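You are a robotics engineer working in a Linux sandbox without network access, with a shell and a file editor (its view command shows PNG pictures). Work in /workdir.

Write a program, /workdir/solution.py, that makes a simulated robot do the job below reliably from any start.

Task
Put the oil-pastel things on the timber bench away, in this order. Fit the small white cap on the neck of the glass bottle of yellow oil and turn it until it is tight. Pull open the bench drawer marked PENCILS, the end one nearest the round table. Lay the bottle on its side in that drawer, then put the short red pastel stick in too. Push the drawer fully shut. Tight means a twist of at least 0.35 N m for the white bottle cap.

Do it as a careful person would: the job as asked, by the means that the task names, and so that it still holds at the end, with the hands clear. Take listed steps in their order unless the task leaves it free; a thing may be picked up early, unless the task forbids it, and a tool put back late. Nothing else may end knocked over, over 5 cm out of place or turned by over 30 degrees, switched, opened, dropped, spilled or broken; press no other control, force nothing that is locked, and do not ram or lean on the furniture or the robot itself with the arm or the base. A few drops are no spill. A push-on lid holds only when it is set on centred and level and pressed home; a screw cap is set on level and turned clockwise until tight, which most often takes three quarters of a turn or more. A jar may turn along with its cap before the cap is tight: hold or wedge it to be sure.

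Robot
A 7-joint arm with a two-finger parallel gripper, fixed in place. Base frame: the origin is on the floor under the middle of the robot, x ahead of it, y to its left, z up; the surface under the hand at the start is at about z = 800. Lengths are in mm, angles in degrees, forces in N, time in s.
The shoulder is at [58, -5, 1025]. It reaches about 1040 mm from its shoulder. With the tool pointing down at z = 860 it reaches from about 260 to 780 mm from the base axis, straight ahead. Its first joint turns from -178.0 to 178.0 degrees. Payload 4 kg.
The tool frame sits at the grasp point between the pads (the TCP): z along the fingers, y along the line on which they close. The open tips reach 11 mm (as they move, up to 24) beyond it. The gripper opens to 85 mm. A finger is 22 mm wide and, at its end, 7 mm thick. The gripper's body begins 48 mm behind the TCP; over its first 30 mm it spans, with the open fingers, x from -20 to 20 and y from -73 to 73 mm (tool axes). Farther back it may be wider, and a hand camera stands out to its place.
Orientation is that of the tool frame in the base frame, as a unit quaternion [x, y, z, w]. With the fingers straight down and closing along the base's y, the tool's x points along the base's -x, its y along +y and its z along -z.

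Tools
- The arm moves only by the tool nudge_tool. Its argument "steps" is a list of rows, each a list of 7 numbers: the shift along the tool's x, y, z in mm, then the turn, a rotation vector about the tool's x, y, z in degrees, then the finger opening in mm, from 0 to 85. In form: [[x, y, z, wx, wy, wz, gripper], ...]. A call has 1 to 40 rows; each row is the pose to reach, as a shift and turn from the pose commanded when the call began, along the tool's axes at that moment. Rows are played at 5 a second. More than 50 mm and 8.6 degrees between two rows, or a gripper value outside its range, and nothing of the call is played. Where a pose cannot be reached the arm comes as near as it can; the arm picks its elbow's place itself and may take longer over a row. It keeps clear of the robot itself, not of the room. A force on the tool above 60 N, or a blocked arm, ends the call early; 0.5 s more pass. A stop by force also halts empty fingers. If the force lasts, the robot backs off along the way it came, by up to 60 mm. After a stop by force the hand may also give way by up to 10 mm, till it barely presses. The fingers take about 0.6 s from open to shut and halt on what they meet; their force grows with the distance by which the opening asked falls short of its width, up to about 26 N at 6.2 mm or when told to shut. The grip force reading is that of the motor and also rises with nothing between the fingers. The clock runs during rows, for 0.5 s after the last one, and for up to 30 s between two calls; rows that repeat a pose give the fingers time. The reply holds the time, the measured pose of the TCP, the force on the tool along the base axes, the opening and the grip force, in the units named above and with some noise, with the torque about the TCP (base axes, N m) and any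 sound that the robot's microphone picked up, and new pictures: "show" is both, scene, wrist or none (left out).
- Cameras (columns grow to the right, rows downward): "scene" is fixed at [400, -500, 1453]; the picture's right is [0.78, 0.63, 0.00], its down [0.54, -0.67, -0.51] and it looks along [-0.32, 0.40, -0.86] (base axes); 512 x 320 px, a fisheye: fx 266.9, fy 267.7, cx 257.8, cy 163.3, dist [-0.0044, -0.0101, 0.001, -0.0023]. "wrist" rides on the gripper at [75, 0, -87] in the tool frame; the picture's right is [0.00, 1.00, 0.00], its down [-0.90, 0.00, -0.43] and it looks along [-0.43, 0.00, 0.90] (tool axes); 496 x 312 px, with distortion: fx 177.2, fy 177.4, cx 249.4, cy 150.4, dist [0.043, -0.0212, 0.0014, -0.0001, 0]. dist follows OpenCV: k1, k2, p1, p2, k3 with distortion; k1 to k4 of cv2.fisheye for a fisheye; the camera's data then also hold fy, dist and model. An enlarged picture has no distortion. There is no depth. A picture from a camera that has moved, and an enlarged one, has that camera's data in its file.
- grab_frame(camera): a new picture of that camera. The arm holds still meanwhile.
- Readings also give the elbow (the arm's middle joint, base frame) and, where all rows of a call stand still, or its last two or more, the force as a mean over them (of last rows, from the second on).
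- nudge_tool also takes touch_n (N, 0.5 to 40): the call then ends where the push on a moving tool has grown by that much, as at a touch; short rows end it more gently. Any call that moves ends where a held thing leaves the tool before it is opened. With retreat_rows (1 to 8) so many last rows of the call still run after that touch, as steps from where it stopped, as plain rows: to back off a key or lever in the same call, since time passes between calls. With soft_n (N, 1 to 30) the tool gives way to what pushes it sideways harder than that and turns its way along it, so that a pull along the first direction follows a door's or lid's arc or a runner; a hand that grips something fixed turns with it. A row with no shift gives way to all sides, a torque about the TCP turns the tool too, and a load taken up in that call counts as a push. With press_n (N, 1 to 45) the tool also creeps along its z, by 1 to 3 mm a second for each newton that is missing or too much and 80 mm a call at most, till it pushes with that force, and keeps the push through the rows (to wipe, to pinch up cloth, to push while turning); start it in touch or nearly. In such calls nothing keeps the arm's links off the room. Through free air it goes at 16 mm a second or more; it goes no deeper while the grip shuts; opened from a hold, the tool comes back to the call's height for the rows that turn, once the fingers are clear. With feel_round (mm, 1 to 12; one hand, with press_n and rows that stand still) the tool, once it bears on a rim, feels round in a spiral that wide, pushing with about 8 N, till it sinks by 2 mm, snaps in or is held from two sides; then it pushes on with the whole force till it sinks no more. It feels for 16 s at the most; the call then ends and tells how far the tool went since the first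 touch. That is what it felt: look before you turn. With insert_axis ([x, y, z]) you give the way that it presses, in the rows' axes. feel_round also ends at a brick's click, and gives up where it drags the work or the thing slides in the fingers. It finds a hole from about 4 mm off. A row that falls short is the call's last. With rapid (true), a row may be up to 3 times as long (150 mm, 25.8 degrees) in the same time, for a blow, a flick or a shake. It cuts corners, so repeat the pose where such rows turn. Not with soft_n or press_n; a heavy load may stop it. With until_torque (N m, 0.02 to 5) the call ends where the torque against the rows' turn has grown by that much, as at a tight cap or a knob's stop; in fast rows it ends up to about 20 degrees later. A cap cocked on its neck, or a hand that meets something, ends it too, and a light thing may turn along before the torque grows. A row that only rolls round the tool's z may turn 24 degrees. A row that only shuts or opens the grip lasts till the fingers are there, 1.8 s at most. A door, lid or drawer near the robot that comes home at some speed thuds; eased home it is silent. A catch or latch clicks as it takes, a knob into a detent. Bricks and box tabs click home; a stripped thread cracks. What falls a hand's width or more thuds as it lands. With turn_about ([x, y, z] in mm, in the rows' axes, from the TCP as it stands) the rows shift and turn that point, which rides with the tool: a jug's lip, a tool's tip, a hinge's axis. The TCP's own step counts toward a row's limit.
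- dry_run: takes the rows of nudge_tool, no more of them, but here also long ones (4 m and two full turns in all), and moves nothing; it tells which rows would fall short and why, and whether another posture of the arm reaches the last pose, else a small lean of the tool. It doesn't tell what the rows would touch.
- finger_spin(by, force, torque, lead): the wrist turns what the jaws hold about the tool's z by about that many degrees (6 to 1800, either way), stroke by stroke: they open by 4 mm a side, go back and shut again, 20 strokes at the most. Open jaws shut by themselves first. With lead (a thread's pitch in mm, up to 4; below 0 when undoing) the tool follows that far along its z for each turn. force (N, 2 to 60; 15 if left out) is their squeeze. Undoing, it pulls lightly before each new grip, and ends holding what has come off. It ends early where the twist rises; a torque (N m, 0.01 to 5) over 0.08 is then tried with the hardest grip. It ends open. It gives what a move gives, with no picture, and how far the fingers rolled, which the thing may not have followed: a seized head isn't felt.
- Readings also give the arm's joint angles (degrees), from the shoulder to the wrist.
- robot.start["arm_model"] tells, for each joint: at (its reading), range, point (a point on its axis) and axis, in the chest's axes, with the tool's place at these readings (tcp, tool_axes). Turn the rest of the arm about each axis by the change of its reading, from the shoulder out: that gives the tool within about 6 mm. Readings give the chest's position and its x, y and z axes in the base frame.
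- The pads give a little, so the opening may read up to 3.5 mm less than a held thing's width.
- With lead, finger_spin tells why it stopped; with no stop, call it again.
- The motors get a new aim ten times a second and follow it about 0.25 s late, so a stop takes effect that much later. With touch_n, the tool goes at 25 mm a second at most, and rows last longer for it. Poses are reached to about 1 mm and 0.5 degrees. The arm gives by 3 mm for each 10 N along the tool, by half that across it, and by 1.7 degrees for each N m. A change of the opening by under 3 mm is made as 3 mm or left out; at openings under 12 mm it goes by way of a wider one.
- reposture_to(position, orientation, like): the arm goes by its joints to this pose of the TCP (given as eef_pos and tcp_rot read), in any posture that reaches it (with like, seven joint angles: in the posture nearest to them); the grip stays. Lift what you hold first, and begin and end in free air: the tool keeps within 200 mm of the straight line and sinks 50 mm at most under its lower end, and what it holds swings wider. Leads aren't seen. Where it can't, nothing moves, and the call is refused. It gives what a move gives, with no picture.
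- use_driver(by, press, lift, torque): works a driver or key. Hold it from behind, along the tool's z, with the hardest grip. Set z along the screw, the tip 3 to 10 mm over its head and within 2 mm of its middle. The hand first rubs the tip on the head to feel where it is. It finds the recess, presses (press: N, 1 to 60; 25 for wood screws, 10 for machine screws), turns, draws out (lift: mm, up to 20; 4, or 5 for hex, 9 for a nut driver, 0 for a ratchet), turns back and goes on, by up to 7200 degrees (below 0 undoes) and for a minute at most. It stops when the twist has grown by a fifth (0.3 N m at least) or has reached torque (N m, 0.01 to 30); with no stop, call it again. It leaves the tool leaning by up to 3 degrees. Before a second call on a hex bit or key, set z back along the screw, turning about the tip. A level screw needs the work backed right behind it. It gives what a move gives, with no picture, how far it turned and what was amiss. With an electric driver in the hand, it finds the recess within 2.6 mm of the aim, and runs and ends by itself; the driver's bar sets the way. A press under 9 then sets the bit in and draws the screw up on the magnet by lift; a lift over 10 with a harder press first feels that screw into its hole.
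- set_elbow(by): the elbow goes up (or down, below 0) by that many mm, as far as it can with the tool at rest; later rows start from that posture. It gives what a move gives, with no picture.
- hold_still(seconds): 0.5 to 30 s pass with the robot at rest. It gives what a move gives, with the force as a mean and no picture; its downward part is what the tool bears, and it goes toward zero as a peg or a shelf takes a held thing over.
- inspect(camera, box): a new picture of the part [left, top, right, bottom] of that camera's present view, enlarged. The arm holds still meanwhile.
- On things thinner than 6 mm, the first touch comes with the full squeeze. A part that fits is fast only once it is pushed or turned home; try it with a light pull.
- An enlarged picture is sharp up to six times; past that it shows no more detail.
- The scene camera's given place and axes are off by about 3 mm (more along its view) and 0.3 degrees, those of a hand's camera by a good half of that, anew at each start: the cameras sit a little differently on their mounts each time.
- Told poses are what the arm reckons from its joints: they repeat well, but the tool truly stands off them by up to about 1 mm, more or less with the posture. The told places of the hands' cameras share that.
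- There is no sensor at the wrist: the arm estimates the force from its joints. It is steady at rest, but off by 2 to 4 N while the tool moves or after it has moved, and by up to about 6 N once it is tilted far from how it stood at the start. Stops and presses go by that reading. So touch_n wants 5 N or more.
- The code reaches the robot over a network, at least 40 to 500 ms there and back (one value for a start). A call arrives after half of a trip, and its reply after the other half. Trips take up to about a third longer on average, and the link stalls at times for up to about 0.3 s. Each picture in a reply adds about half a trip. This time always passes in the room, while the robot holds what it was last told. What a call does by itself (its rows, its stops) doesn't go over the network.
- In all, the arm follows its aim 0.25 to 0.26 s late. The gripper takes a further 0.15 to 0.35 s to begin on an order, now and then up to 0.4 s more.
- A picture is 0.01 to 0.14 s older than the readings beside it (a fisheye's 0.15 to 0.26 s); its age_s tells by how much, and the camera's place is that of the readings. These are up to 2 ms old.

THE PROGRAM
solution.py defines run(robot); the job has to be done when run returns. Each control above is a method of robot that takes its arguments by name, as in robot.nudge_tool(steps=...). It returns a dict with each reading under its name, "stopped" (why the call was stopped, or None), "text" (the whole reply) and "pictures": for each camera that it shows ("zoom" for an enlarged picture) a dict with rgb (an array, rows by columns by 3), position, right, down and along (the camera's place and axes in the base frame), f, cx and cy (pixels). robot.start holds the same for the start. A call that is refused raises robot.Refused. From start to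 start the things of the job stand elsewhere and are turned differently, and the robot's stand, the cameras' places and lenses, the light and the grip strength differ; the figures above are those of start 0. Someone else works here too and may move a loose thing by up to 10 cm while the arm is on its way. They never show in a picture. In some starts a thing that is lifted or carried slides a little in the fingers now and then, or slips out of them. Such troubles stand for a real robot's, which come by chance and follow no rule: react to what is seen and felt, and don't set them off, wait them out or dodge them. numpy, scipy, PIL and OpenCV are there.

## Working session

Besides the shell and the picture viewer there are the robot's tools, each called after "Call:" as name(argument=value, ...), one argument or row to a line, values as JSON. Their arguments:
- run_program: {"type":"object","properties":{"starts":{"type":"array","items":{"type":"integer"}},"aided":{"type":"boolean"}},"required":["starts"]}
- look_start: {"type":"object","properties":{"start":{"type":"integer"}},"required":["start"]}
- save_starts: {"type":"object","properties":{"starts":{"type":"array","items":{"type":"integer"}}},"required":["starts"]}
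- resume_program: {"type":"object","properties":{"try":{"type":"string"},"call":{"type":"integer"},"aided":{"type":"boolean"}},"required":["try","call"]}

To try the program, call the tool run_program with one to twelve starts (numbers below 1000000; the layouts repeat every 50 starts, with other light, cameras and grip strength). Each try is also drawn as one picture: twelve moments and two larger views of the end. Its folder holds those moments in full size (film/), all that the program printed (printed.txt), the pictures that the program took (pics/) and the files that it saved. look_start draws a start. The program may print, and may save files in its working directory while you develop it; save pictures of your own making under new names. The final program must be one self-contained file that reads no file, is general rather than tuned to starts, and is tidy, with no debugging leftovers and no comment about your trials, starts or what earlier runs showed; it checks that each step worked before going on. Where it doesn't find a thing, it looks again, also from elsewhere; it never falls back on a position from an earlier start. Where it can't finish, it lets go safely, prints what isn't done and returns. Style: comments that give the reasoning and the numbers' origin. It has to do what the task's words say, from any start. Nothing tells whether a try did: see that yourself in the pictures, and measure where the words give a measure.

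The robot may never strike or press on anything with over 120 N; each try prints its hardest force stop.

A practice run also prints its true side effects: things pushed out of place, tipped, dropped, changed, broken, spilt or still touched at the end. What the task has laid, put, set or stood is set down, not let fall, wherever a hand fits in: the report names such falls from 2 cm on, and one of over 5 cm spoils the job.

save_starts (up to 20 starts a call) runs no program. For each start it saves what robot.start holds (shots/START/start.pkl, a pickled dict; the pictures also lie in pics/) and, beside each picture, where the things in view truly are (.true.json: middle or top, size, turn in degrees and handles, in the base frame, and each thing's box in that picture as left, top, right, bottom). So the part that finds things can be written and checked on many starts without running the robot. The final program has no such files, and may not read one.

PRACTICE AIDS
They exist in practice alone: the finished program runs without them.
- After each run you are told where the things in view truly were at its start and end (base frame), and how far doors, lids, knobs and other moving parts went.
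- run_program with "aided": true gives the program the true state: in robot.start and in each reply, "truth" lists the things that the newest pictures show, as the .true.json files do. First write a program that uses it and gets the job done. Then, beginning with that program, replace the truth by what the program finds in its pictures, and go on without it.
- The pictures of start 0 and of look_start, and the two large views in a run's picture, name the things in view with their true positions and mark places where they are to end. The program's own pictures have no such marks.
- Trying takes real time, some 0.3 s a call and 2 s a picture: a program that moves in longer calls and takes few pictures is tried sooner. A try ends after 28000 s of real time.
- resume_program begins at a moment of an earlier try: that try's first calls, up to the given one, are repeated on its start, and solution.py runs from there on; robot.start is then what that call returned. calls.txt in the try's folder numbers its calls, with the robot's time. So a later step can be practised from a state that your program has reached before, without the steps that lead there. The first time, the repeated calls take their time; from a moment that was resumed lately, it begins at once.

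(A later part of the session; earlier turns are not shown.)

```bash
cd /workdir; ls; ls dev dev/parts runs | head -120; wc -l dev/parts/*; cat dev/build.sh
```

```text
__pycache__
dev
pics
runs
shots
solution.py
start0
view
dev:
build.sh
e1.py
e2.py
e3.py
e4.py
fake.py
fk.sh
kin.py
m1.py
mont.py
moves.py
parts
pq.sh
pr.sh
show.py
summ.py
t1.py
t2.py
t3.py
t4.py
t5.py
t6.py
t7.py
t8.py
truth.py
vl.py
vv.py
xlib.py

dev/parts:
a_head.py
b_plan.py
c0_thing.py
c1_view.py
d_job.py
x_shim.py
y_log.py
z_collect.py

runs:
002_start1
004_start0
005_start15
006_start15
007_start15
008_start15
009_start0
010_start0
011_start0
012_start0
013_start0
014_start0
015_start0
015_start101
015_start102
015_start103
015_start104
015_start105
015_start106
015_start107
015_start108
015_start109
015_start110
015_start15
016_start0
017_start0
018_start104
018_start108
019_start108
020_start108
021_start108
022_start108
023_start108
024_start108
024_start111
024_start112
024_start113
025_start114
025_start115
025_start116
025_start117
025_start118
025_start119
025_start120
025_start121
025_start122
025_start123
025_start124
025_start125
  135 dev/parts/a_head.py
  292 dev/parts/b_plan.py
   53 dev/parts/c0_thing.py
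  170 dev/parts/c1_view.py
  621 dev/parts/d_job.py
   69 dev/parts/x_shim.py
   38 dev/parts/y_log.py
    8 dev/parts/z_collect.py
 1386 total
#!/bin/bash
cd /workdir/dev/parts
case $1 in
 aided) cat a_head.py b_plan.py c0_thing.py x_shim.py d_job.py y_log.py > /workdir/solution.py;;
 dev) cat a_head.py b_plan.py c0_thing.py c1_eyes.py d_job.py y_log.py z_keep.py > /workdir/solution.py;;
 final) cat a_head.py b_plan.py c0_thing.py c1_eyes.py d_job.py > /workdir/solution.py;;
esac
python -m py_compile /workdir/solution.py; wc -l /workdir/solution.py
```

```bash
cd /workdir; cat dev/parts/a_head.py dev/parts/b_plan.py
```

```text
"""Cap the oil bottle, then put it and the red pastel away in the PENCILS drawer.

Everything is found with the wrist camera, because the scene camera need not
show the bench at all.  Lengths are in mm, angles in degrees, forces in N.
Poses are 4 x 4 matrices in the base frame.
"""
import itertools
from collections import namedtuple

import cv2
import numpy as np
from scipy.spatial.transform import Rotation

# The furniture, measured in wrist pictures.  Bench frame: origin on the floor
# under the top's front corner at the round table's end (the left one for who
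# faces the drawers), x into the bench, y to the left.
BENCH_Z = 800.0
BENCH_LENGTH, BENCH_DEPTH = 1900.0, 850.0
DRAWER_Y = -280.0                 # middle of the end drawer, the PENCILS one
HANDLE_X, HANDLE_Z = -25.0, 690.0
HANDLE_LENGTH, HANDLE_WIDTH = 110.0, 10.0
FRONT_X, FRONT_THICKNESS, FRONT_HALF_WIDTH = 15.0, 18.0, 164.0
DRAWER_HALF_WIDTH, DRAWER_FLOOR_Z, DRAWER_TOP_Z = 141.0, 638.0, 756.0

# The things, measured likewise; heights count from their foot.
CAP_RADIUS, CAP_HEIGHT = 17.0, 22.0
BOTTLE_RADIUS, BOTTLE_HEIGHT = 29.0, 143.0
CAPPED_HEIGHT = 147.0
BOTTLE_GRIP_HEIGHT = 62.0         # about its centre of mass, so it hangs level
PASTEL_LENGTH, PASTEL_WIDTH = 64.0, 12.0

UP = np.array([0.0, 0.0, 1.0])


class Stuck(Exception):
    """A step can't be finished."""


# ---------------------------------------------------------------- geometry

def unit(vector):
    return vector / np.linalg.norm(vector, axis=-1, keepdims=True)


def level(heading):
    """The horizontal unit vector with that heading."""
    angle = np.radians(heading)
    return np.array([np.cos(angle), np.sin(angle), 0.0])


def heading_of(vector):
    return np.degrees(np.arctan2(vector[1], vector[0]))


def wrapped(angle, period=360.0):
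    return (angle + period / 2) % period - period / 2


def at_height(point, z):
    return np.array([point[0], point[1], z], float)


def apart(a, b):
    """Horizontal distance."""
    return np.hypot(a[0] - b[0], a[1] - b[1])


def turn(axis, angle):
    return Rotation.from_euler(axis, angle, degrees=True).as_matrix()


def make_pose(position, rotation):
    pose = np.eye(4)
    pose[:3, :3], pose[:3, 3] = rotation, position
    return pose


def tool_pose(position, heading, pitch, roll=0.0):
    """The fingers point along heading, pitch below the horizontal.  Without
    roll they close horizontally and the camera rides on top."""
    z = level(heading) * np.cos(np.radians(pitch)) - UP * np.sin(np.radians(pitch))
    y = level(heading - 90)
    return make_pose(position, np.column_stack([np.cross(y, z), y, z]) @ turn("z", roll))


def placed(pose, position):
    return make_pose(position, pose[:3, :3])


def shifted(pose, offset):
    return placed(pose, pose[:3, 3] + offset)


def raised_to(pose, z):
    return placed(pose, at_height(pose[:3, 3], z))


def backed(pose, distance):
    return shifted(pose, -distance * pose[:3, 2])


def rolled(pose, angle):
    return make_pose(pose[:3, 3], pose[:3, :3] @ turn("z", angle))


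def to_base(frame, points):
    return np.asarray(points, float) @ frame[:3, :3].T + frame[:3, 3]


def to_local(frame, points):
    return (np.asarray(points, float) - frame[:3, 3]) @ frame[:3, :3]


# Obstacles are functions that give each point's distance from them.

def box(frame, low, high):
    middle, half = np.add(high, low) / 2, np.subtract(high, low) / 2

    def distance(points):
        beyond = np.abs(to_local(frame, points) - middle) - half
        return np.linalg.norm(np.maximum(beyond, 0), axis=-1) + np.minimum(beyond.max(axis=-1), 0)
    return distance


def rod(start, end, radius):
    start, span = np.asarray(start, float), np.subtract(end, start)

    def distance(points):
        part = np.clip((points - start) @ span / (span @ span), 0, 1)
        return np.linalg.norm(points - start - part[..., None] * span, axis=-1) - radius
    return distance


def distance_from(obstacles, points):
    return np.min([obstacle(points) for obstacle in obstacles], axis=0)


# ---------------------------------------------------------------- planning

# The robot's own stand, measured in pictures.  The arm doesn't avoid it by
# itself, and the plate is as high as the drawer.
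PLATE = box(np.eye(4), (-88, -132, 700), (162, 215, 740))
STAND = [PLATE,
         rod((0, 0, 0), (0, 0, 700), 75),                 # pedestal
         rod((-55, 165, 740), (-55, 165, 1500), 25),      # camera mast
         rod((-50, 165, 1545), (-10, 150, 1545), 65)]     # its head

WRIST_BEHIND_TCP = 309.5          # from robot.start["arm_model"]
WRIST_REACH = (255.0, 727.0)      # from the shoulder, with the elbow 4+ deg off its ends

# Spheres that cover the hand, but for the finger tips, which are meant to come
# close to things: x, y, z in the tool frame, radius, and y's share of the opening.
HAND = np.array([(0, 0, -250, 48, 0), (0, 0, -200, 46, 0), (0, 0, -155, 44, 0), (0, 0, -112, 42, 0),
                 (0, 0, -76, 30, 0), (80, 0, -98, 22, 0), (55, 0, -120, 20, 0)]      # .. camera, bracket
                + [(x, side * y, z, radius, side * share) for side in (-1, 1) for x, y, z, radius, share in
                   ((56, 28, -160, 26, 0), (0, 41, -72, 22, 0.125), (0, 18, -40, 17, 0.425), (0, 4, -10, 12, 0.5))])

# A chain of poses joined by straight moves, and the fingers' widest opening on it.
Plan = namedtuple("Plan", "poses opening cost note", defaults=(0.0, None))


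class Planner:
    """The arm's kinematics, and the choice of a way and a posture for a move."""

    def __init__(self, start):
        model = start["arm_model"]
        chest = make_pose(start["chest position"], np.array(start["chest axes"]).T)
        self.zero = np.array(model["at"])
        self.low, self.high = np.array(model["range"], float).T
        self.points = to_base(chest, model["point"])
        self.axes = unit(np.array(model["axis"]) @ chest[:3, :3].T)
        self.tool = chest @ make_pose(model["tcp"], np.array(model["tool_axes"]).T)
        self.shoulder = at_height(self.points[0], self.points[1][2])
        self.column = rod(at_height(self.shoulder, 740), self.shoulder, 65)

    def forward(self, joints):
        """Tool poses, and the joints' points and axes, for many postures at once."""
        angles = np.radians(joints - self.zero)[..., None, None]
        moved = np.tile(np.eye(4), (len(joints), 1, 1))
        points, axes = np.empty((2, len(joints), 7, 3))
        for j, (point, axis) in enumerate(zip(self.points, self.axes)):
            rotation = moved[:, :3, :3]
            points[:, j], axes[:, j] = rotation @ point + moved[:, :3, 3], rotation @ axis
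            skew = np.cross(np.eye(3), axis)
            rotation = rotation @ (np.eye(3) + np.sin(angles[:, j]) * skew
                                   + (1 - np.cos(angles[:, j])) * (skew @ skew))
            moved[:, :3, :3], moved[:, :3, 3] = rotation, points[:, j] - rotation @ point
        return moved @ self.tool, points, axes

    def solve(self, targets, joints, rounds):
        """Least-motion inverse kinematics, which is how the arm itself follows
        rows.  Gives the joints and the error left (1 degree counts as 5 mm)."""
        lever = 300.0
        for left in range(rounds, -1, -1):
            poses, points, axes = self.forward(joints)
            twist = Rotation.from_matrix(targets[:, :3, :3] @ poses[:, :3, :3].transpose(0, 2, 1))
            error = np.hstack([targets[:, :3, 3] - poses[:, :3, 3], lever * twist.as_rotvec()])
            if left == 0 or np.abs(error).max() < 0.3:
                return joints, np.linalg.norm(error, axis=1)
            rates = np.concatenate([np.cross(axes, poses[:, None, :3, 3] - points), lever * axes], axis=2)
            damped = rates.transpose(0, 2, 1) @ rates + 100 * np.eye(6)
            step = np.degrees(rates @ np.linalg.solve(damped, error[..., None]))[..., 0]
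            joints = joints + step * np.minimum(1, 25 / (np.abs(step).max(axis=1, keepdims=True) + 1e-9))

    def hand_clearance(self, poses, obstacles, opening):
        local = HAND[:, :3] + np.multiply.outer(opening, np.outer(HAND[:, 4], (0, 1, 0)))
        centres = local @ np.swapaxes(poses[..., :3, :3], -1, -2) + poses[..., None, :3, 3]
        return (distance_from(obstacles + STAND + [self.column], centres) - HAND[:, 3]).min(axis=-1)

    def clearance(self, joints, obstacles, opening):
        """The least gap that the arm leaves.  Its links, some 45 mm in radius,
        count as thicker because their place is only predicted."""
        poses, points, _ = self.forward(joints)
        shoulder, elbow, wrist = points[:, 1, None], points[:, 3, None], points[:, 5, None]
        upper = shoulder + np.linspace(0.3, 1, 8)[:, None] * (elbow - shoulder)
        fore = elbow + np.linspace(0.2, 1, 5)[:, None] * (wrist - elbow)
        links = distance_from(obstacles + STAND, np.concatenate([upper, fore], axis=1)).min(axis=1)
        links = np.minimum(links, self.column(fore).min(axis=1))
        return np.minimum(links - 72, self.hand_clearance(poses, obstacles, opening))

    def joint_room(self, joints):
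        return np.minimum(joints - self.low, self.high - joints).min(axis=-1)

    def within_reach(self, poses):
        wrists = poses[..., :3, 3] - WRIST_BEHIND_TCP * poses[..., :3, 2]
        reach = np.linalg.norm(wrists - self.shoulder, axis=-1)
        return (reach > WRIST_REACH[0]) & (reach < WRIST_REACH[1])

    def sift(self, plans, obstacles):
        """The plans, cheapest first, that pass a quick test of their single poses, the arm's links aside."""
        if not plans:
            return []
        poses, openings = np.array([plan.poses for plan in plans]), np.array([[plan.opening] for plan in plans])
        fit = self.within_reach(poses) & (self.hand_clearance(poses, obstacles, openings) > 4)
        return sorted(itertools.compress(plans, fit.all(axis=1)), key=lambda plan: plan.cost)

    def postures(self, targets):
        """Postures for each pose: seven places of the elbow, the wrist bent either way."""
        swings = np.tile([0.0, -15, 15, -32, 32, -50, 50], len(targets))
        owner = np.repeat(np.arange(len(targets)), 7)
        wrists = targets[owner, :3, 3] - WRIST_BEHIND_TCP * targets[owner, :3, 2] - self.shoulder
        seeds = np.tile([0.0, 45, 0, 80, 0, 60, 0], (len(owner), 1))
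        seeds[:, 0], seeds[:, 2] = heading_of(wrists.T) + swings, 2 * swings
        joints, error = self.solve(targets[owner], seeds, 40)
        flipped = joints * [1, 1, 1, 1, 1, -1, 1] + [0, 0, 0, 0, 180, 0, 180]
        joints = wrapped(np.vstack([joints, flipped]))
        good = (np.tile(error, 2) < 1) & (self.joint_room(joints) > 3)
        return joints[good], np.tile(owner, 2)[good]

    def choose(self, plans, obstacles, now):
        """The best of some plans and the posture to begin it in, or None.

        Each plan is played through from each posture, and is rated by the least
        room that it leaves to obstacles and to the joints' ends.
        """
        plans = self.sift(plans, obstacles)
        for first in range(0, min(len(plans), 800), 100):
            batch = plans[first:first + 100]
            chains, openings, costs = (np.array(column) for column in zip(*(plan[:3] for plan in batch)))
            starts, owner = self.postures(chains[:, 0])
            room = self.play(chains[owner], starts, obstacles, openings[owner])
            if (room > 0).any():
                effort = 0.02 * np.abs(starts - now).max(axis=1) + 0.04 * np.abs(starts[:, 2])
                best = np.argmax(np.where(room > 0, room - effort - costs[owner], -np.inf))
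                return batch[owner[best]], starts[best]
        return None

    def play(self, chains, joints, obstacles, openings):
        """The least room along each chain, up to 25; 0 where it can't be followed."""
        room, joints = np.full(len(chains), 25.0), joints.copy()
        for leg in range(chains.shape[1] - 1):
            begin, end = chains[:, leg], chains[:, leg + 1]
            shift = end[:, :3, 3] - begin[:, :3, 3]
            twist = Rotation.from_matrix(end[:, :3, :3] @ begin[:, :3, :3].transpose(0, 2, 1)).as_rotvec()
            steps = 1 + int(max(np.linalg.norm(shift, axis=1).max(initial=0) / 35,
                                np.degrees(np.linalg.norm(twist, axis=1).max(initial=0)) / 12))
            for part in np.linspace(0, 1, steps + 1)[1:]:
                live = np.flatnonzero(room > 0)
                if not len(live):
                    return room
                targets = begin[live]
                targets[:, :3, 3] += part * shift[live]
                targets[:, :3, :3] = Rotation.from_rotvec(part * twist[live]).as_matrix() @ targets[:, :3, :3]
                reached, error = self.solve(targets, joints[live], 4)
                here = np.minimum(self.clearance(reached, obstacles, openings[live]) - 3,
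                                  2 * (self.joint_room(reached) - 5))
                # A leap of the joints means a singular posture on the way.
                smooth = (error < 2) & (np.abs(reached - joints[live]).max(axis=1) < 35)
                room[live], joints[live] = np.where(smooth, np.minimum(room[live], here), 0), reached
        return room

    def route(self, now, goal, obstacles, opening):
        """Postures to pass from now to goal: straight if that is clear, else by one more."""
        need = min(15, self.clearance(np.array([now, goal]), obstacles, opening).min() - 3)

        def clear(a, b):
            steps = np.linspace(a, b, 2 + int(np.abs(b - a).max() / 4))
            return self.clearance(steps, obstacles, opening).min() >= need
        if clear(now, goal):
            return [goal]
        random = np.random.default_rng(0)
        spread = random.normal(size=(600, 7)) * random.uniform(5, 50, size=(600, 1))
        vias = np.clip((now + goal) / 2 + spread, self.low + 8, self.high - 8)
        vias = vias[self.clearance(vias, obstacles, opening) > need + 10]
        for via in sorted(vias, key=lambda q: np.linalg.norm(q - now) + np.linalg.norm(q - goal)):
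            if clear(now, via) and clear(via, goal):
                return [via, goal]
        raise Stuck("the arm has no clear way")


# ---------------------------------------------------------------- moving

class Hand:
    """The robot's calls, in terms of base-frame poses."""

    def __init__(self, robot):
        self.robot = robot
        self.planner = Planner(robot.start)
        self.reading = robot.start
        self.opening = 85.0

    @property
    def pose(self):
        return make_pose(self.reading["eef_pos"], Rotation.from_quat(self.reading["tcp_rot"]).as_matrix())

    @property
    def position(self):
        return np.array(self.reading["eef_pos"])

    @property
    def joints(self):
        return np.array(self.reading["joint angles"])

    @property
    def width(self):
        return self.reading["grip_width"]

    def play(self, rows, **options):
        """Play rows of shift and turn; tells whether they ran to their end."""
        steps = [[*map(float, row), float(self.opening)] for row in rows]
        self.reading = self.robot.nudge_tool(steps=steps, **options)
        return not self.reading["stopped"]

    def move(self, target, speed=200.0, spin=40.0, **options):
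        """Go straight to a pose, easing in and out; speeds are the peaks, per second."""
        relative = np.linalg.inv(self.pose) @ target
        whole = np.r_[relative[:3, 3], Rotation.from_matrix(relative[:3, :3]).as_rotvec(degrees=True)]
        # Rows come 5 a second; a cosine ramp peaks at pi / 2 times its mean speed.
        count = 1 + int(5 * np.pi / 2 * max(np.linalg.norm(whole[:3]) / speed, np.linalg.norm(whole[3:]) / spin))
        if count > 40:
            halfway = self.pose @ make_pose(whole[:3] / 2, Rotation.from_rotvec(whole[3:] / 2, degrees=True).as_matrix())
            return self.move(halfway, speed, spin, **options) and self.move(target, speed, spin, **options)
        return self.play(np.outer((1 - np.cos(np.pi * np.arange(1, count + 1) / count)) / 2, whole), **options)

    def go(self, *targets, within=4.0, **options):
        """Moves through free air, which have to arrive.  A move ends some 1 mm off,
        differently each time, and more after a push; then it is made again."""
        for target in targets:
            for _ in range(4):
                if not self.move(target, **options):
                    raise Stuck("the arm was stopped on its way")
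                miss = np.linalg.norm(self.position - target[:3, 3])
                if miss < within:
                    break
            if miss > 12:
                raise Stuck("the arm didn't get where it was sent")

    def settle(self, target):
        self.go(target, within=0.9)

    def press(self, force, rows=6):
        self.play(np.zeros((rows, 6)), press_n=force)

    def turn_step(self, angle, shift=(0, 0, 0), rows=5, **options):
        """Roll a little with the fingers pointing down, and shift early on the way.
        Gives the horizontal force on the hand, x and y, and the torque against the roll."""
        parts = np.arange(1, rows + 1) / rows
        self.play(np.hstack([np.outer(np.minimum(1, 2 * parts), shift @ self.pose[:3, :3]),
                             np.outer(parts, (0, 0, angle))]), **options)
        return np.r_[self.reading["force"][:2], self.reading["moment"][2]]

    def twist(self, angle, speed, **options):
        """Roll about the fingers, clockwise as seen from behind them."""
        count = int(np.ceil(5 * abs(angle) / speed))
        return self.play(np.outer(np.arange(1, count + 1) / count, [0, 0, 0, 0, 0, angle]), **options)

    def feel(self, target, force=6.0, speed=20.0):
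        """Creep toward a pose; tells whether something was touched on the way."""
        relative = np.linalg.inv(self.pose) @ target
        whole = np.r_[relative[:3, 3], Rotation.from_matrix(relative[:3, :3]).as_rotvec(degrees=True)]
        count = min(40, 1 + int(5 * np.linalg.norm(whole[:3]) / speed))
        return not self.play(np.outer(np.arange(1, count + 1) / count, whole), touch_n=force)

    def grip(self, opening):
        """Open or shut the fingers and wait for them; gives their width."""
        self.opening = opening
        self.play(np.zeros((3, 6)))
        return self.width

    def travel(self, goal, obstacles):
        """Go by the joints to a posture."""
        for posture in self.planner.route(self.joints, goal, obstacles, self.opening):
            self.reposture(posture)

    def reposture(self, goal, splits=4):
        """The robot picks another, unchecked way when the tool would stray far
        from the straight line or sink, so such moves are made in halves."""
        if np.abs(goal - self.joints).max() < 1:
            return
        poses = self.planner.forward(np.linspace(self.joints, goal, 15))[0]
        path = poses[:, :3, 3]
        strays = np.linalg.norm(path - np.linspace(path[0], path[-1], 15), axis=1).max() > 140
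        sinks = path[:, 2].min() < min(path[0, 2], path[-1, 2]) - 35
        if not (strays or sinks) or not splits:
            try:
                self.reading = self.robot.reposture_to(
                    position=path[-1].tolist(), like=goal.tolist(),
                    orientation=Rotation.from_matrix(poses[-1, :3, :3]).as_quat().tolist())
            except self.robot.Refused:
                if not splits:
                    raise Stuck("the arm found no way to its next posture")
            else:
                if self.reading["stopped"]:
                    raise Stuck("the arm was stopped on its way")
                return
        self.reposture((self.joints + goal) / 2, splits - 1)
        self.reposture(goal, splits - 1)
```

```bash
cd /workdir; cat dev/parts/c0_thing.py dev/parts/c1_view.py dev/parts/x_shim.py dev/parts/y_log.py
```

```text
# ---------------------------------------------------------------- seeing

CAMERA_IN_TOOL = np.array([75.0, 0.0, -87.0])


class Thing(namedtuple("Thing", "name middle heading lying capped", defaults=(0.0, False, False))):
    """A loose thing; the heading of one that lies is that from its foot to its top."""

    @property
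    def radius(self):
        return {"cap": CAP_RADIUS, "bottle": BOTTLE_RADIUS, "pastel": PASTEL_WIDTH / 2}[self.name]

    @property
    def length(self):
        bottle = CAPPED_HEIGHT if self.capped else BOTTLE_HEIGHT
        return {"cap": CAP_HEIGHT, "bottle": bottle, "pastel": PASTEL_LENGTH}[self.name]

    @property
    def floor(self):
        """The height of what it rests on."""
        return self.middle[2] - (self.radius if self.lying else self.length / 2)

    @property
    def on_top(self):
        """On the bench, not in the drawer."""
        return self.middle[2] > BENCH_Z

    @property
    def footprint(self):
        return max(self.length / 2, self.radius) if self.lying else self.radius

    def ends(self):
        """The ends of a rod of the thing's radius that about covers it."""
        half = max(self.length / 2 - self.radius / 2, 1) * (level(self.heading) if self.lying else UP)
        return self.middle - half, self.middle + half

    def turn_to(self, other):
        if not self.lying:
            return 0.0
        return wrapped(other.heading - self.heading, 180 if self.name == "pastel" else 360)

    def change_to(self, other):
        """How far it has moved at the most, to lie as the other does."""
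        if other.lying != self.lying:
            return np.inf
        return np.linalg.norm(other.middle - self.middle) + np.radians(abs(self.turn_to(other))) * self.footprint

    def carry_along(self, pose, other):
        """A pose that is to the other as the given one is to this."""
        rotation = turn("z", self.turn_to(other))
        return make_pose(other.middle + rotation @ (pose[:3, 3] - self.middle), rotation @ pose[:3, :3])


class View:
    """A picture with its camera."""

    def __init__(self, picture):
        self.position = np.array(picture["position"], float)
        self.axes = np.column_stack([picture["right"], picture["down"], picture["along"]])
        self.focal = np.array([picture["f"], picture.get("fy", picture["f"])])
        self.centre = np.array([picture["cx"], picture["cy"]])
        self.distortion = np.array(picture.get("dist", np.zeros(5)), float)
        self.size = np.array(picture["rgb"].shape[1::-1])
        # Differences of logarithms don't depend on the exposure or the colour cast.
        red, green, blue = np.log(np.moveaxis(picture["rgb"], 2, 0).astype(np.float32) + 12)
        self.white = blue + 2 * (blue - red)        # white over wood over oil
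        self.plain = blue - red                     # white and grey over wood, in sun or shade
        self.red = red - 1.5 * green + 0.5 * blue   # the pastel over wood and oil
        self.pale = green + 4 * np.minimum(green - red, -0.03)      # the bench top over soil and mulch

    def project(self, points):
        """Column and row of points; far outside the picture for those that are behind."""
        local = (points - self.position) @ self.axes
        flat = local[..., :2] / np.maximum(local[..., 2:], 1e-3)
        x, y = flat[..., :1], flat[..., 1:]
        k1, k2, p1, p2, k3 = self.distortion
        # The polynomial holds within the picture only, and would fold far points back into it.
        square = np.minimum(x * x + y * y, 3)
        bend = 1 + square * (k1 + square * (k2 + square * k3)) + 2 * np.clip(p1 * y + p2 * x, -0.01, 0.01)
        return (flat * bend + square * (p2, p1)) * self.focal + self.centre

    def pixel_size(self, point):
        """In mm, at a point."""
        return np.linalg.norm(point - self.position) / self.focal[0]

    def sample(self, image, points):
        """An image's values at rows of points; NaN outside of it."""
        pixels = np.clip(self.project(points), -9, 9999).astype(np.float32)
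        return cv2.remap(image, pixels, None, cv2.INTER_LINEAR, borderValue=np.nan)

    def edge_score(self, image, points, tangents, weights, reach):
        """How well each row of points lies on edges of the image, from -1 to 1.

        Seen along its tangent, an edge is to be higher on the left.  It is
        sampled reach mm to either side; no one point counts for too much.
        """
        blur = 0.5 * reach / self.pixel_size(points.mean(axis=(0, 1)))
        image = cv2.GaussianBlur(image, (0, 0), max(blur, 0.5))
        across = reach * unit(np.cross(tangents, points - self.position))
        step = np.nan_to_num(self.sample(image, points + across) - self.sample(image, points - across))
        return step / (np.abs(step) + 0.25) @ weights / weights.sum()


# Outlines of round things, as seen from any side.  A row holds a point, its tangent
# and a weight.  Points and tangents count along four ways: toward the camera across
# the axis, to the picture's right, along the axis from the foot, and the picture's up.

def rim(height, radius, begin, end, weight, count=12):
    """Part of a circle round the axis; 0 degrees is nearest to the camera.
    With rising angles the whiter side is above the near half, and within the far one."""
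    angle, way = np.radians(np.linspace(begin, end, count)), np.sign(end - begin)
    cos, sin, one = np.cos(angle), np.sin(angle), np.ones(count)
    return np.column_stack([radius * cos, radius * sin, height * one, 0 * one,
                            -way * sin, way * cos, 0 * one, 0 * one, weight / count * one])


def flanks(begin, end, radius, weight, count=4):
    """Both sides of a cylinder; with rising heights it is whiter than what is behind it."""
    return np.array([(0, side * radius, height, 0, 0, 0, side * np.sign(end - begin), 0, weight / count / 2)
                     for side in (-1, 1) for height in np.linspace(begin, end, count)])


def dome(height, radius, weight, count=5):
    """Both sides of a dark half ball, short of its top."""
    return np.array([(0, side * radius * np.cos(angle), height, radius * np.sin(angle),
                      0, np.sin(angle), 0, -side * np.cos(angle), weight / count / 2)
                     for side in (-1, 1) for angle in np.radians(np.linspace(0, 45, count))])


def ends(length, weight):
    """Both ends of a stick."""
    return np.array([(0, across, height, 0, 0, way, 0, 0, weight / 4)
                     for height, way in ((0, 1), (length, -1)) for across in (-3, 3)])


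# Heights and radii as fitted to wrist pictures.  The cap's ribs stand out a little.
RING = np.vstack([rim(119.0, 15.1, -90, 90, 2), rim(125.2, 12.5, 80, -80, 1.5)])
BODY = np.vstack([rim(76.2, BOTTLE_RADIUS, 75, -75, 2), rim(19.3, BOTTLE_RADIUS, -75, 75, 1),       # the label
                  flanks(90, 80, BOTTLE_RADIUS, 1, 2), dome(90, BOTTLE_RADIUS, 1)])
CAPPED_TOP = np.vstack([rim(119.0, 15.1, -70, 70, 1.5), rim(146.1, 17.3, 100, 260, 1), flanks(128, 143, 17.3, 1.5)])
CAP = np.vstack([rim(21.3, 17.3, 90, 270, 4.5), flanks(5, 16, 17.3, 1, 2),
                 rim(21.3, 17.3, -80, 80, 2), rim(0, 17.3, -80, 80, 2.5)])
HELD_CAP = np.vstack([rim(21.3, 17.3, 110, 250, 1, 20), rim(0, 17.3, -80, 80, 1, 20)])
PASTEL = np.vstack([flanks(4, PASTEL_LENGTH - 4, 7, 3, 8), ends(PASTEL_LENGTH, 1)])
BAR = flanks(-40, 40, HANDLE_WIDTH / 2, 1, 10)


def lay_out(view, outline, feet, axes):
    """An outline's points, tangents and weights, for things with these feet and axes."""
    axes = np.broadcast_to(axes, feet.shape)
    back = unit(view.position - feet - outline[:, 2].mean() * axes)
    right = unit(np.cross(axes, back) + 1e-9)
    ways = np.stack([np.cross(right, axes), right, axes, np.cross(back, right)], axis=1)
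    return feet[:, None] + outline[:, :4] @ ways, outline[:, 4:8] @ ways, outline[:, 8]


def polyline(corners, spacing):
    """Points and tangents along straight edges."""
    points = [np.linspace(a, b, int(np.linalg.norm(b - a) / spacing) + 2)[1:-1]
              for a, b in itertools.pairwise(np.array(corners, float))]
    return np.vstack(points), np.vstack([np.tile(unit(row[-1] - row[0]), (len(row), 1)) for row in points])


def climb(score, start, reach, finest):
    """Refine three numbers, all in mm, on ever finer grids; gives them and their score."""
    steps = np.array(list(itertools.product(range(-2, 3), repeat=3)))
    while True:
        for _ in range(4):
            tries = start + 0.5 * reach * steps
            scores = score(tries, reach)
            start = tries[np.argmax(scores)]
            if np.abs(steps[np.argmax(scores)]).max() < 2:
                break
        if reach <= finest:
            return start, scores.max()
        reach /= 2


def bench_corner(views):
    """A rough bench frame: where a pale top has two long edges that meet and end."""
    cell, half = 8.0, 225
    offsets = cell * np.arange(-half, half + 1)
    plane = np.dstack([*np.meshgrid(offsets, offsets), np.full((len(offsets),) * 2, BENCH_Z)])
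    slopes, seen = np.zeros(plane.shape[:2] + (2,), np.float32), np.zeros(plane.shape[:2], np.float32)
    for view in views:
        image = cv2.GaussianBlur(view.pale, (0, 0), 1.5)
        image[int(0.55 * len(image)):] = np.nan          # the fingers
        top = view.sample(image, plane)
        slope = np.dstack([cv2.Sobel(top, -1, 1, 0, ksize=5), cv2.Sobel(top, -1, 0, 1, ksize=5)]) / 32
        seen += np.isfinite(slope).all(axis=2)
        slopes += np.nan_to_num(slope / (np.linalg.norm(slope, axis=2, keepdims=True) + 0.3))
    slopes = cv2.GaussianBlur(slopes / np.maximum(seen, 1)[..., None], (0, 0), 1)
    best, arm = (0, None), 110
    for heading in range(0, 360, 2):
        inward, left = level(heading)[:2], level(heading + 90)[:2]
        template = np.zeros((2 * arm + 1, 2 * arm + 1, 2), np.float32)
        for way, rising in ((inward, -left), (-left, inward)):
            for step in range(-40, arm):
                column, row = np.round(arm + step * way).astype(int)
                template[row, column] += np.sign(step) * rising
        _, score, _, corner = cv2.minMaxLoc(cv2.matchTemplate(slopes, template, cv2.TM_CCORR))
        if score > best[0]:
            best = score, make_pose([*(cell * (np.array(corner) + arm - half)), 0], turn("z", heading))
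    return best


def refine_bench(view, bench):
    """Fit the top's two edges in a picture from over it, where nothing shows beyond them but the ground."""
    points, tangents = polyline([(800, 0, BENCH_Z), (0, 0, BENCH_Z), (0, -800, BENCH_Z)], 10)
    pixels = view.project(to_base(bench, points))
    shown = np.all((pixels > 0) & (pixels < view.size * (1, 0.7)), axis=1)

    def frames(tries):
        return np.array([bench @ make_pose((x, y, 0), turn("z", np.degrees(swing / 400))) for x, y, swing in tries])

    def score(tries, reach):
        moved = frames(tries).transpose(0, 2, 1)
        return view.edge_score(view.pale, points @ moved[:, :3, :3] + moved[:, 3:, :3],
                               tangents @ moved[:, :3, :3], shown + 1e-6, reach)
    best, quality = climb(score, np.zeros(3), 24, 3)
    return frames([best])[0], quality


# ================= DEV: truth eyes
import pickle, sys, time
NAMES = {"bottle": "linseed oil bottle", "cap": "white bottle cap", "pastel": "dark red pastel"}
def _proj(pic, P):
    P = np.atleast_2d(P) - pic['position']
    x, y, z = P @ pic['right'], P @ pic['down'], P @ pic['along']
    a, b = x / z, y / z
    d = pic.get('dist')
    if d is not None:
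        r2 = np.minimum(a * a + b * b, 3); k = 1 + d[0] * r2 + d[1] * r2 * r2
        a, b = a * k, b * k
    return np.column_stack([pic['cx'] + pic['f'] * a, pic['cy'] + pic.get('fy', pic['f']) * b]), z
class Eyes:
    def __init__(s, robot):
        s.r = robot; s.T = {}; s.note(robot.start); s.n = 0
    def note(s, o):
        t = o.get('truth') or []
        if isinstance(t, dict): t = t.get('things', [])
        s.now = {k['name']: k for k in t}
        s.T.update(s.now)
    def keep(s, tag, pic, **kw):
        s.n += 1
        pic = dict(pic); pic['rgb'] = cv2.imencode('.png', pic['rgb'])[1]
        pickle.dump(dict(tag=tag, pic=pic, truth=dict(s.T), now=list(s.now), pose=JOB[0].hand.pose, width=JOB[0].hand.width, pulled=JOB[0].pulled,
                         capped=JOB[0].capped, **kw), open(f'v{s.n:03d}_{tag}.pkl', 'wb'))
    def view(s, tag='survey', **kw):
        o = s.r.grab_frame(camera='wrist'); s.note(o); s.pic = o['pictures']['wrist']; s.keep(tag, s.pic, **kw)
        return s.pic
    def zoom(s, tag, P, size, **kw):
        c, z = _proj(s.pic, P); c = c[0]; w = np.clip(s.pic['f'] * size / z[0], 83, 496); h = w * 312 / 496
        if z[0] < 0: return
        x0 = np.clip(c[0] - w / 2, 0, 496 - w); y0 = np.clip(c[1] - h / 2, 0, 312 - h)
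        o = s.r.inspect(camera='wrist', box=[int(x0), int(y0), int(x0 + w), int(y0 + h)]); s.note(o); s.keep(tag, o['pictures']['zoom'], **kw)
    def thing(s, name, capped):
        t = s.T.get(NAMES[name])
        if t is None: return None
        c = np.array(t['centre'], float)
        if name == 'pastel': return Thing(name, c, t['yaw'] + 90, True)
        if t['tilt'] > 20: print('TILTED', t)
        if name == 'bottle' and t['tilt'] > 60: return Thing(name, c, JOB[0].things['bottle'].heading if 'bottle' in JOB[0].things else 0, True, capped)
        if name == 'bottle': return Thing(name, at_height(c, 800 + (147 if capped else 143) / 2), capped=capped)
        return Thing(name, c)
    def find_bench(s, pics):
        dr = s.T.get('pencils drawer')
        if dr is None: return None
        h = np.array(dr['handles'][0][:2]); v = -np.array(dr['axis'][:2]); v /= np.linalg.norm(v); u = np.array([-v[1], v[0]])
        return make_pose([*(h + 25 * v + 280 * u), 0], np.array([[*v, 0], [*u, 0], [0, 0, 1]]).T)
    def search_bench(s, bench, names, capped, known):
        s.view('search'); out = {}; now = set(s.now)
        for n in sorted(names):
            if NAMES[n] in now:
                out[n] = s.thing(n, capped); s.zoom('far_' + n, out[n].middle, 300 if n == 'bottle' else 160)
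        return out
    def find_near(s, thing, bench):
        s.view('near_' + thing.name, expect=tuple(thing))
        if NAMES[thing.name] not in s.now: print('NOT IN VIEW', thing.name); return None
        t = s.thing(thing.name, thing.capped)
        if thing.change_to(t) > 4: print('MOVED', thing, '->', t)
        s.zoom('zoom_' + thing.name, t.middle, 300 if thing.name == 'bottle' else 150, expect=tuple(thing))
        return t
    def held_cap(s, pose):
        s.view('held'); t = s.T[NAMES['cap']]; s.zoom('heldzoom', np.array(t['centre']), 120)
        off = to_local(pose, t['centre']); print('held cap', off, t)
        return off
    def find_handle(s, bench, expected):
        s.view('handle', expect=expected); s.zoom('handlezoom', expected, 260, expect=expected)
        return np.array(s.T['pencils drawer']['handles'][0], float)


# ================= DEV: logging
import sys
import builtins
_f = open('log.txt', 'w')
def print(*a):
    builtins.print(*a, file=_f, flush=True)
    if str(a[0]).startswith('Stopped'): builtins.print(*a)
JOB = [None]
class Log:
    def __init__(s, r): s.r = r; s.start = r.start; s.Refused = r.Refused; s.n = 0; s.d0 = 0
    def __getattr__(s, name):
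        def call(**kw):
            st = []; f = sys._getframe(1)
            while f and f.f_code.co_name not in ('repeat', 'run', '_run'): st.append(f.f_code.co_name); f = f.f_back
            try: o = getattr(s.r, name)(**kw)
            except s.Refused as e: print('REFUSED', name, e); raise
            s.n += 1
            if 'eef_pos' in o:
                extra = [p for p in o['text'].split('\n') if p.split(':')[0] not in ('time', 'eef_pos', 'tcp_rot', 'force', 'moment', 'grip_width', 'grasp_force', 'joint angles', 'elbow', 'chest position', 'chest axes', "joints allow a turn about the tool's z of", 'truth')]
                print(s.n, f"t{o['time']:.0f}", '<'.join(x for x in st if x not in ('play', 'move', '<genexpr>')), 'p', o['eef_pos'], 'F', o['force'], 'M', o['moment'], 'w', o['grip_width'], o['grasp_force'], 'j', [round(j) for j in o['joint angles']], '|'.join(extra)[:400])
            if ('twist' in st and 'press_n' in kw or kw.get('press_n') == 1 and 'tighten_cap' in st) and 'truth' in s.start:
                t = s.r.grab_frame(camera='wrist')['truth']; s.n += 1; t = {k['name']: k for k in t}
                b, c = t['linseed oil bottle'], t['white bottle cap']
                print('TRUTH', b['centre'], b['yaw'], b['tilt'], c['centre'], c['yaw'], 'diff', (b['yaw'] - c['yaw'] - s.d0) % 360)
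            if 'truth' in o and 'held_cap' in st:
                t = {k['name']: k for k in o['truth']}
                if 'linseed oil bottle' in t and 'white bottle cap' in t: s.d0 = t['linseed oil bottle']['yaw'] - t['white bottle cap']['yaw']
            return o
        return call
_Job = Job
class Job(_Job):
    def __init__(s, r): JOB[0] = s; _Job.__init__(s, r)
_run = run
def run(robot):
    np.set_printoptions(precision=1, suppress=True)
    _run(Log(robot))
```

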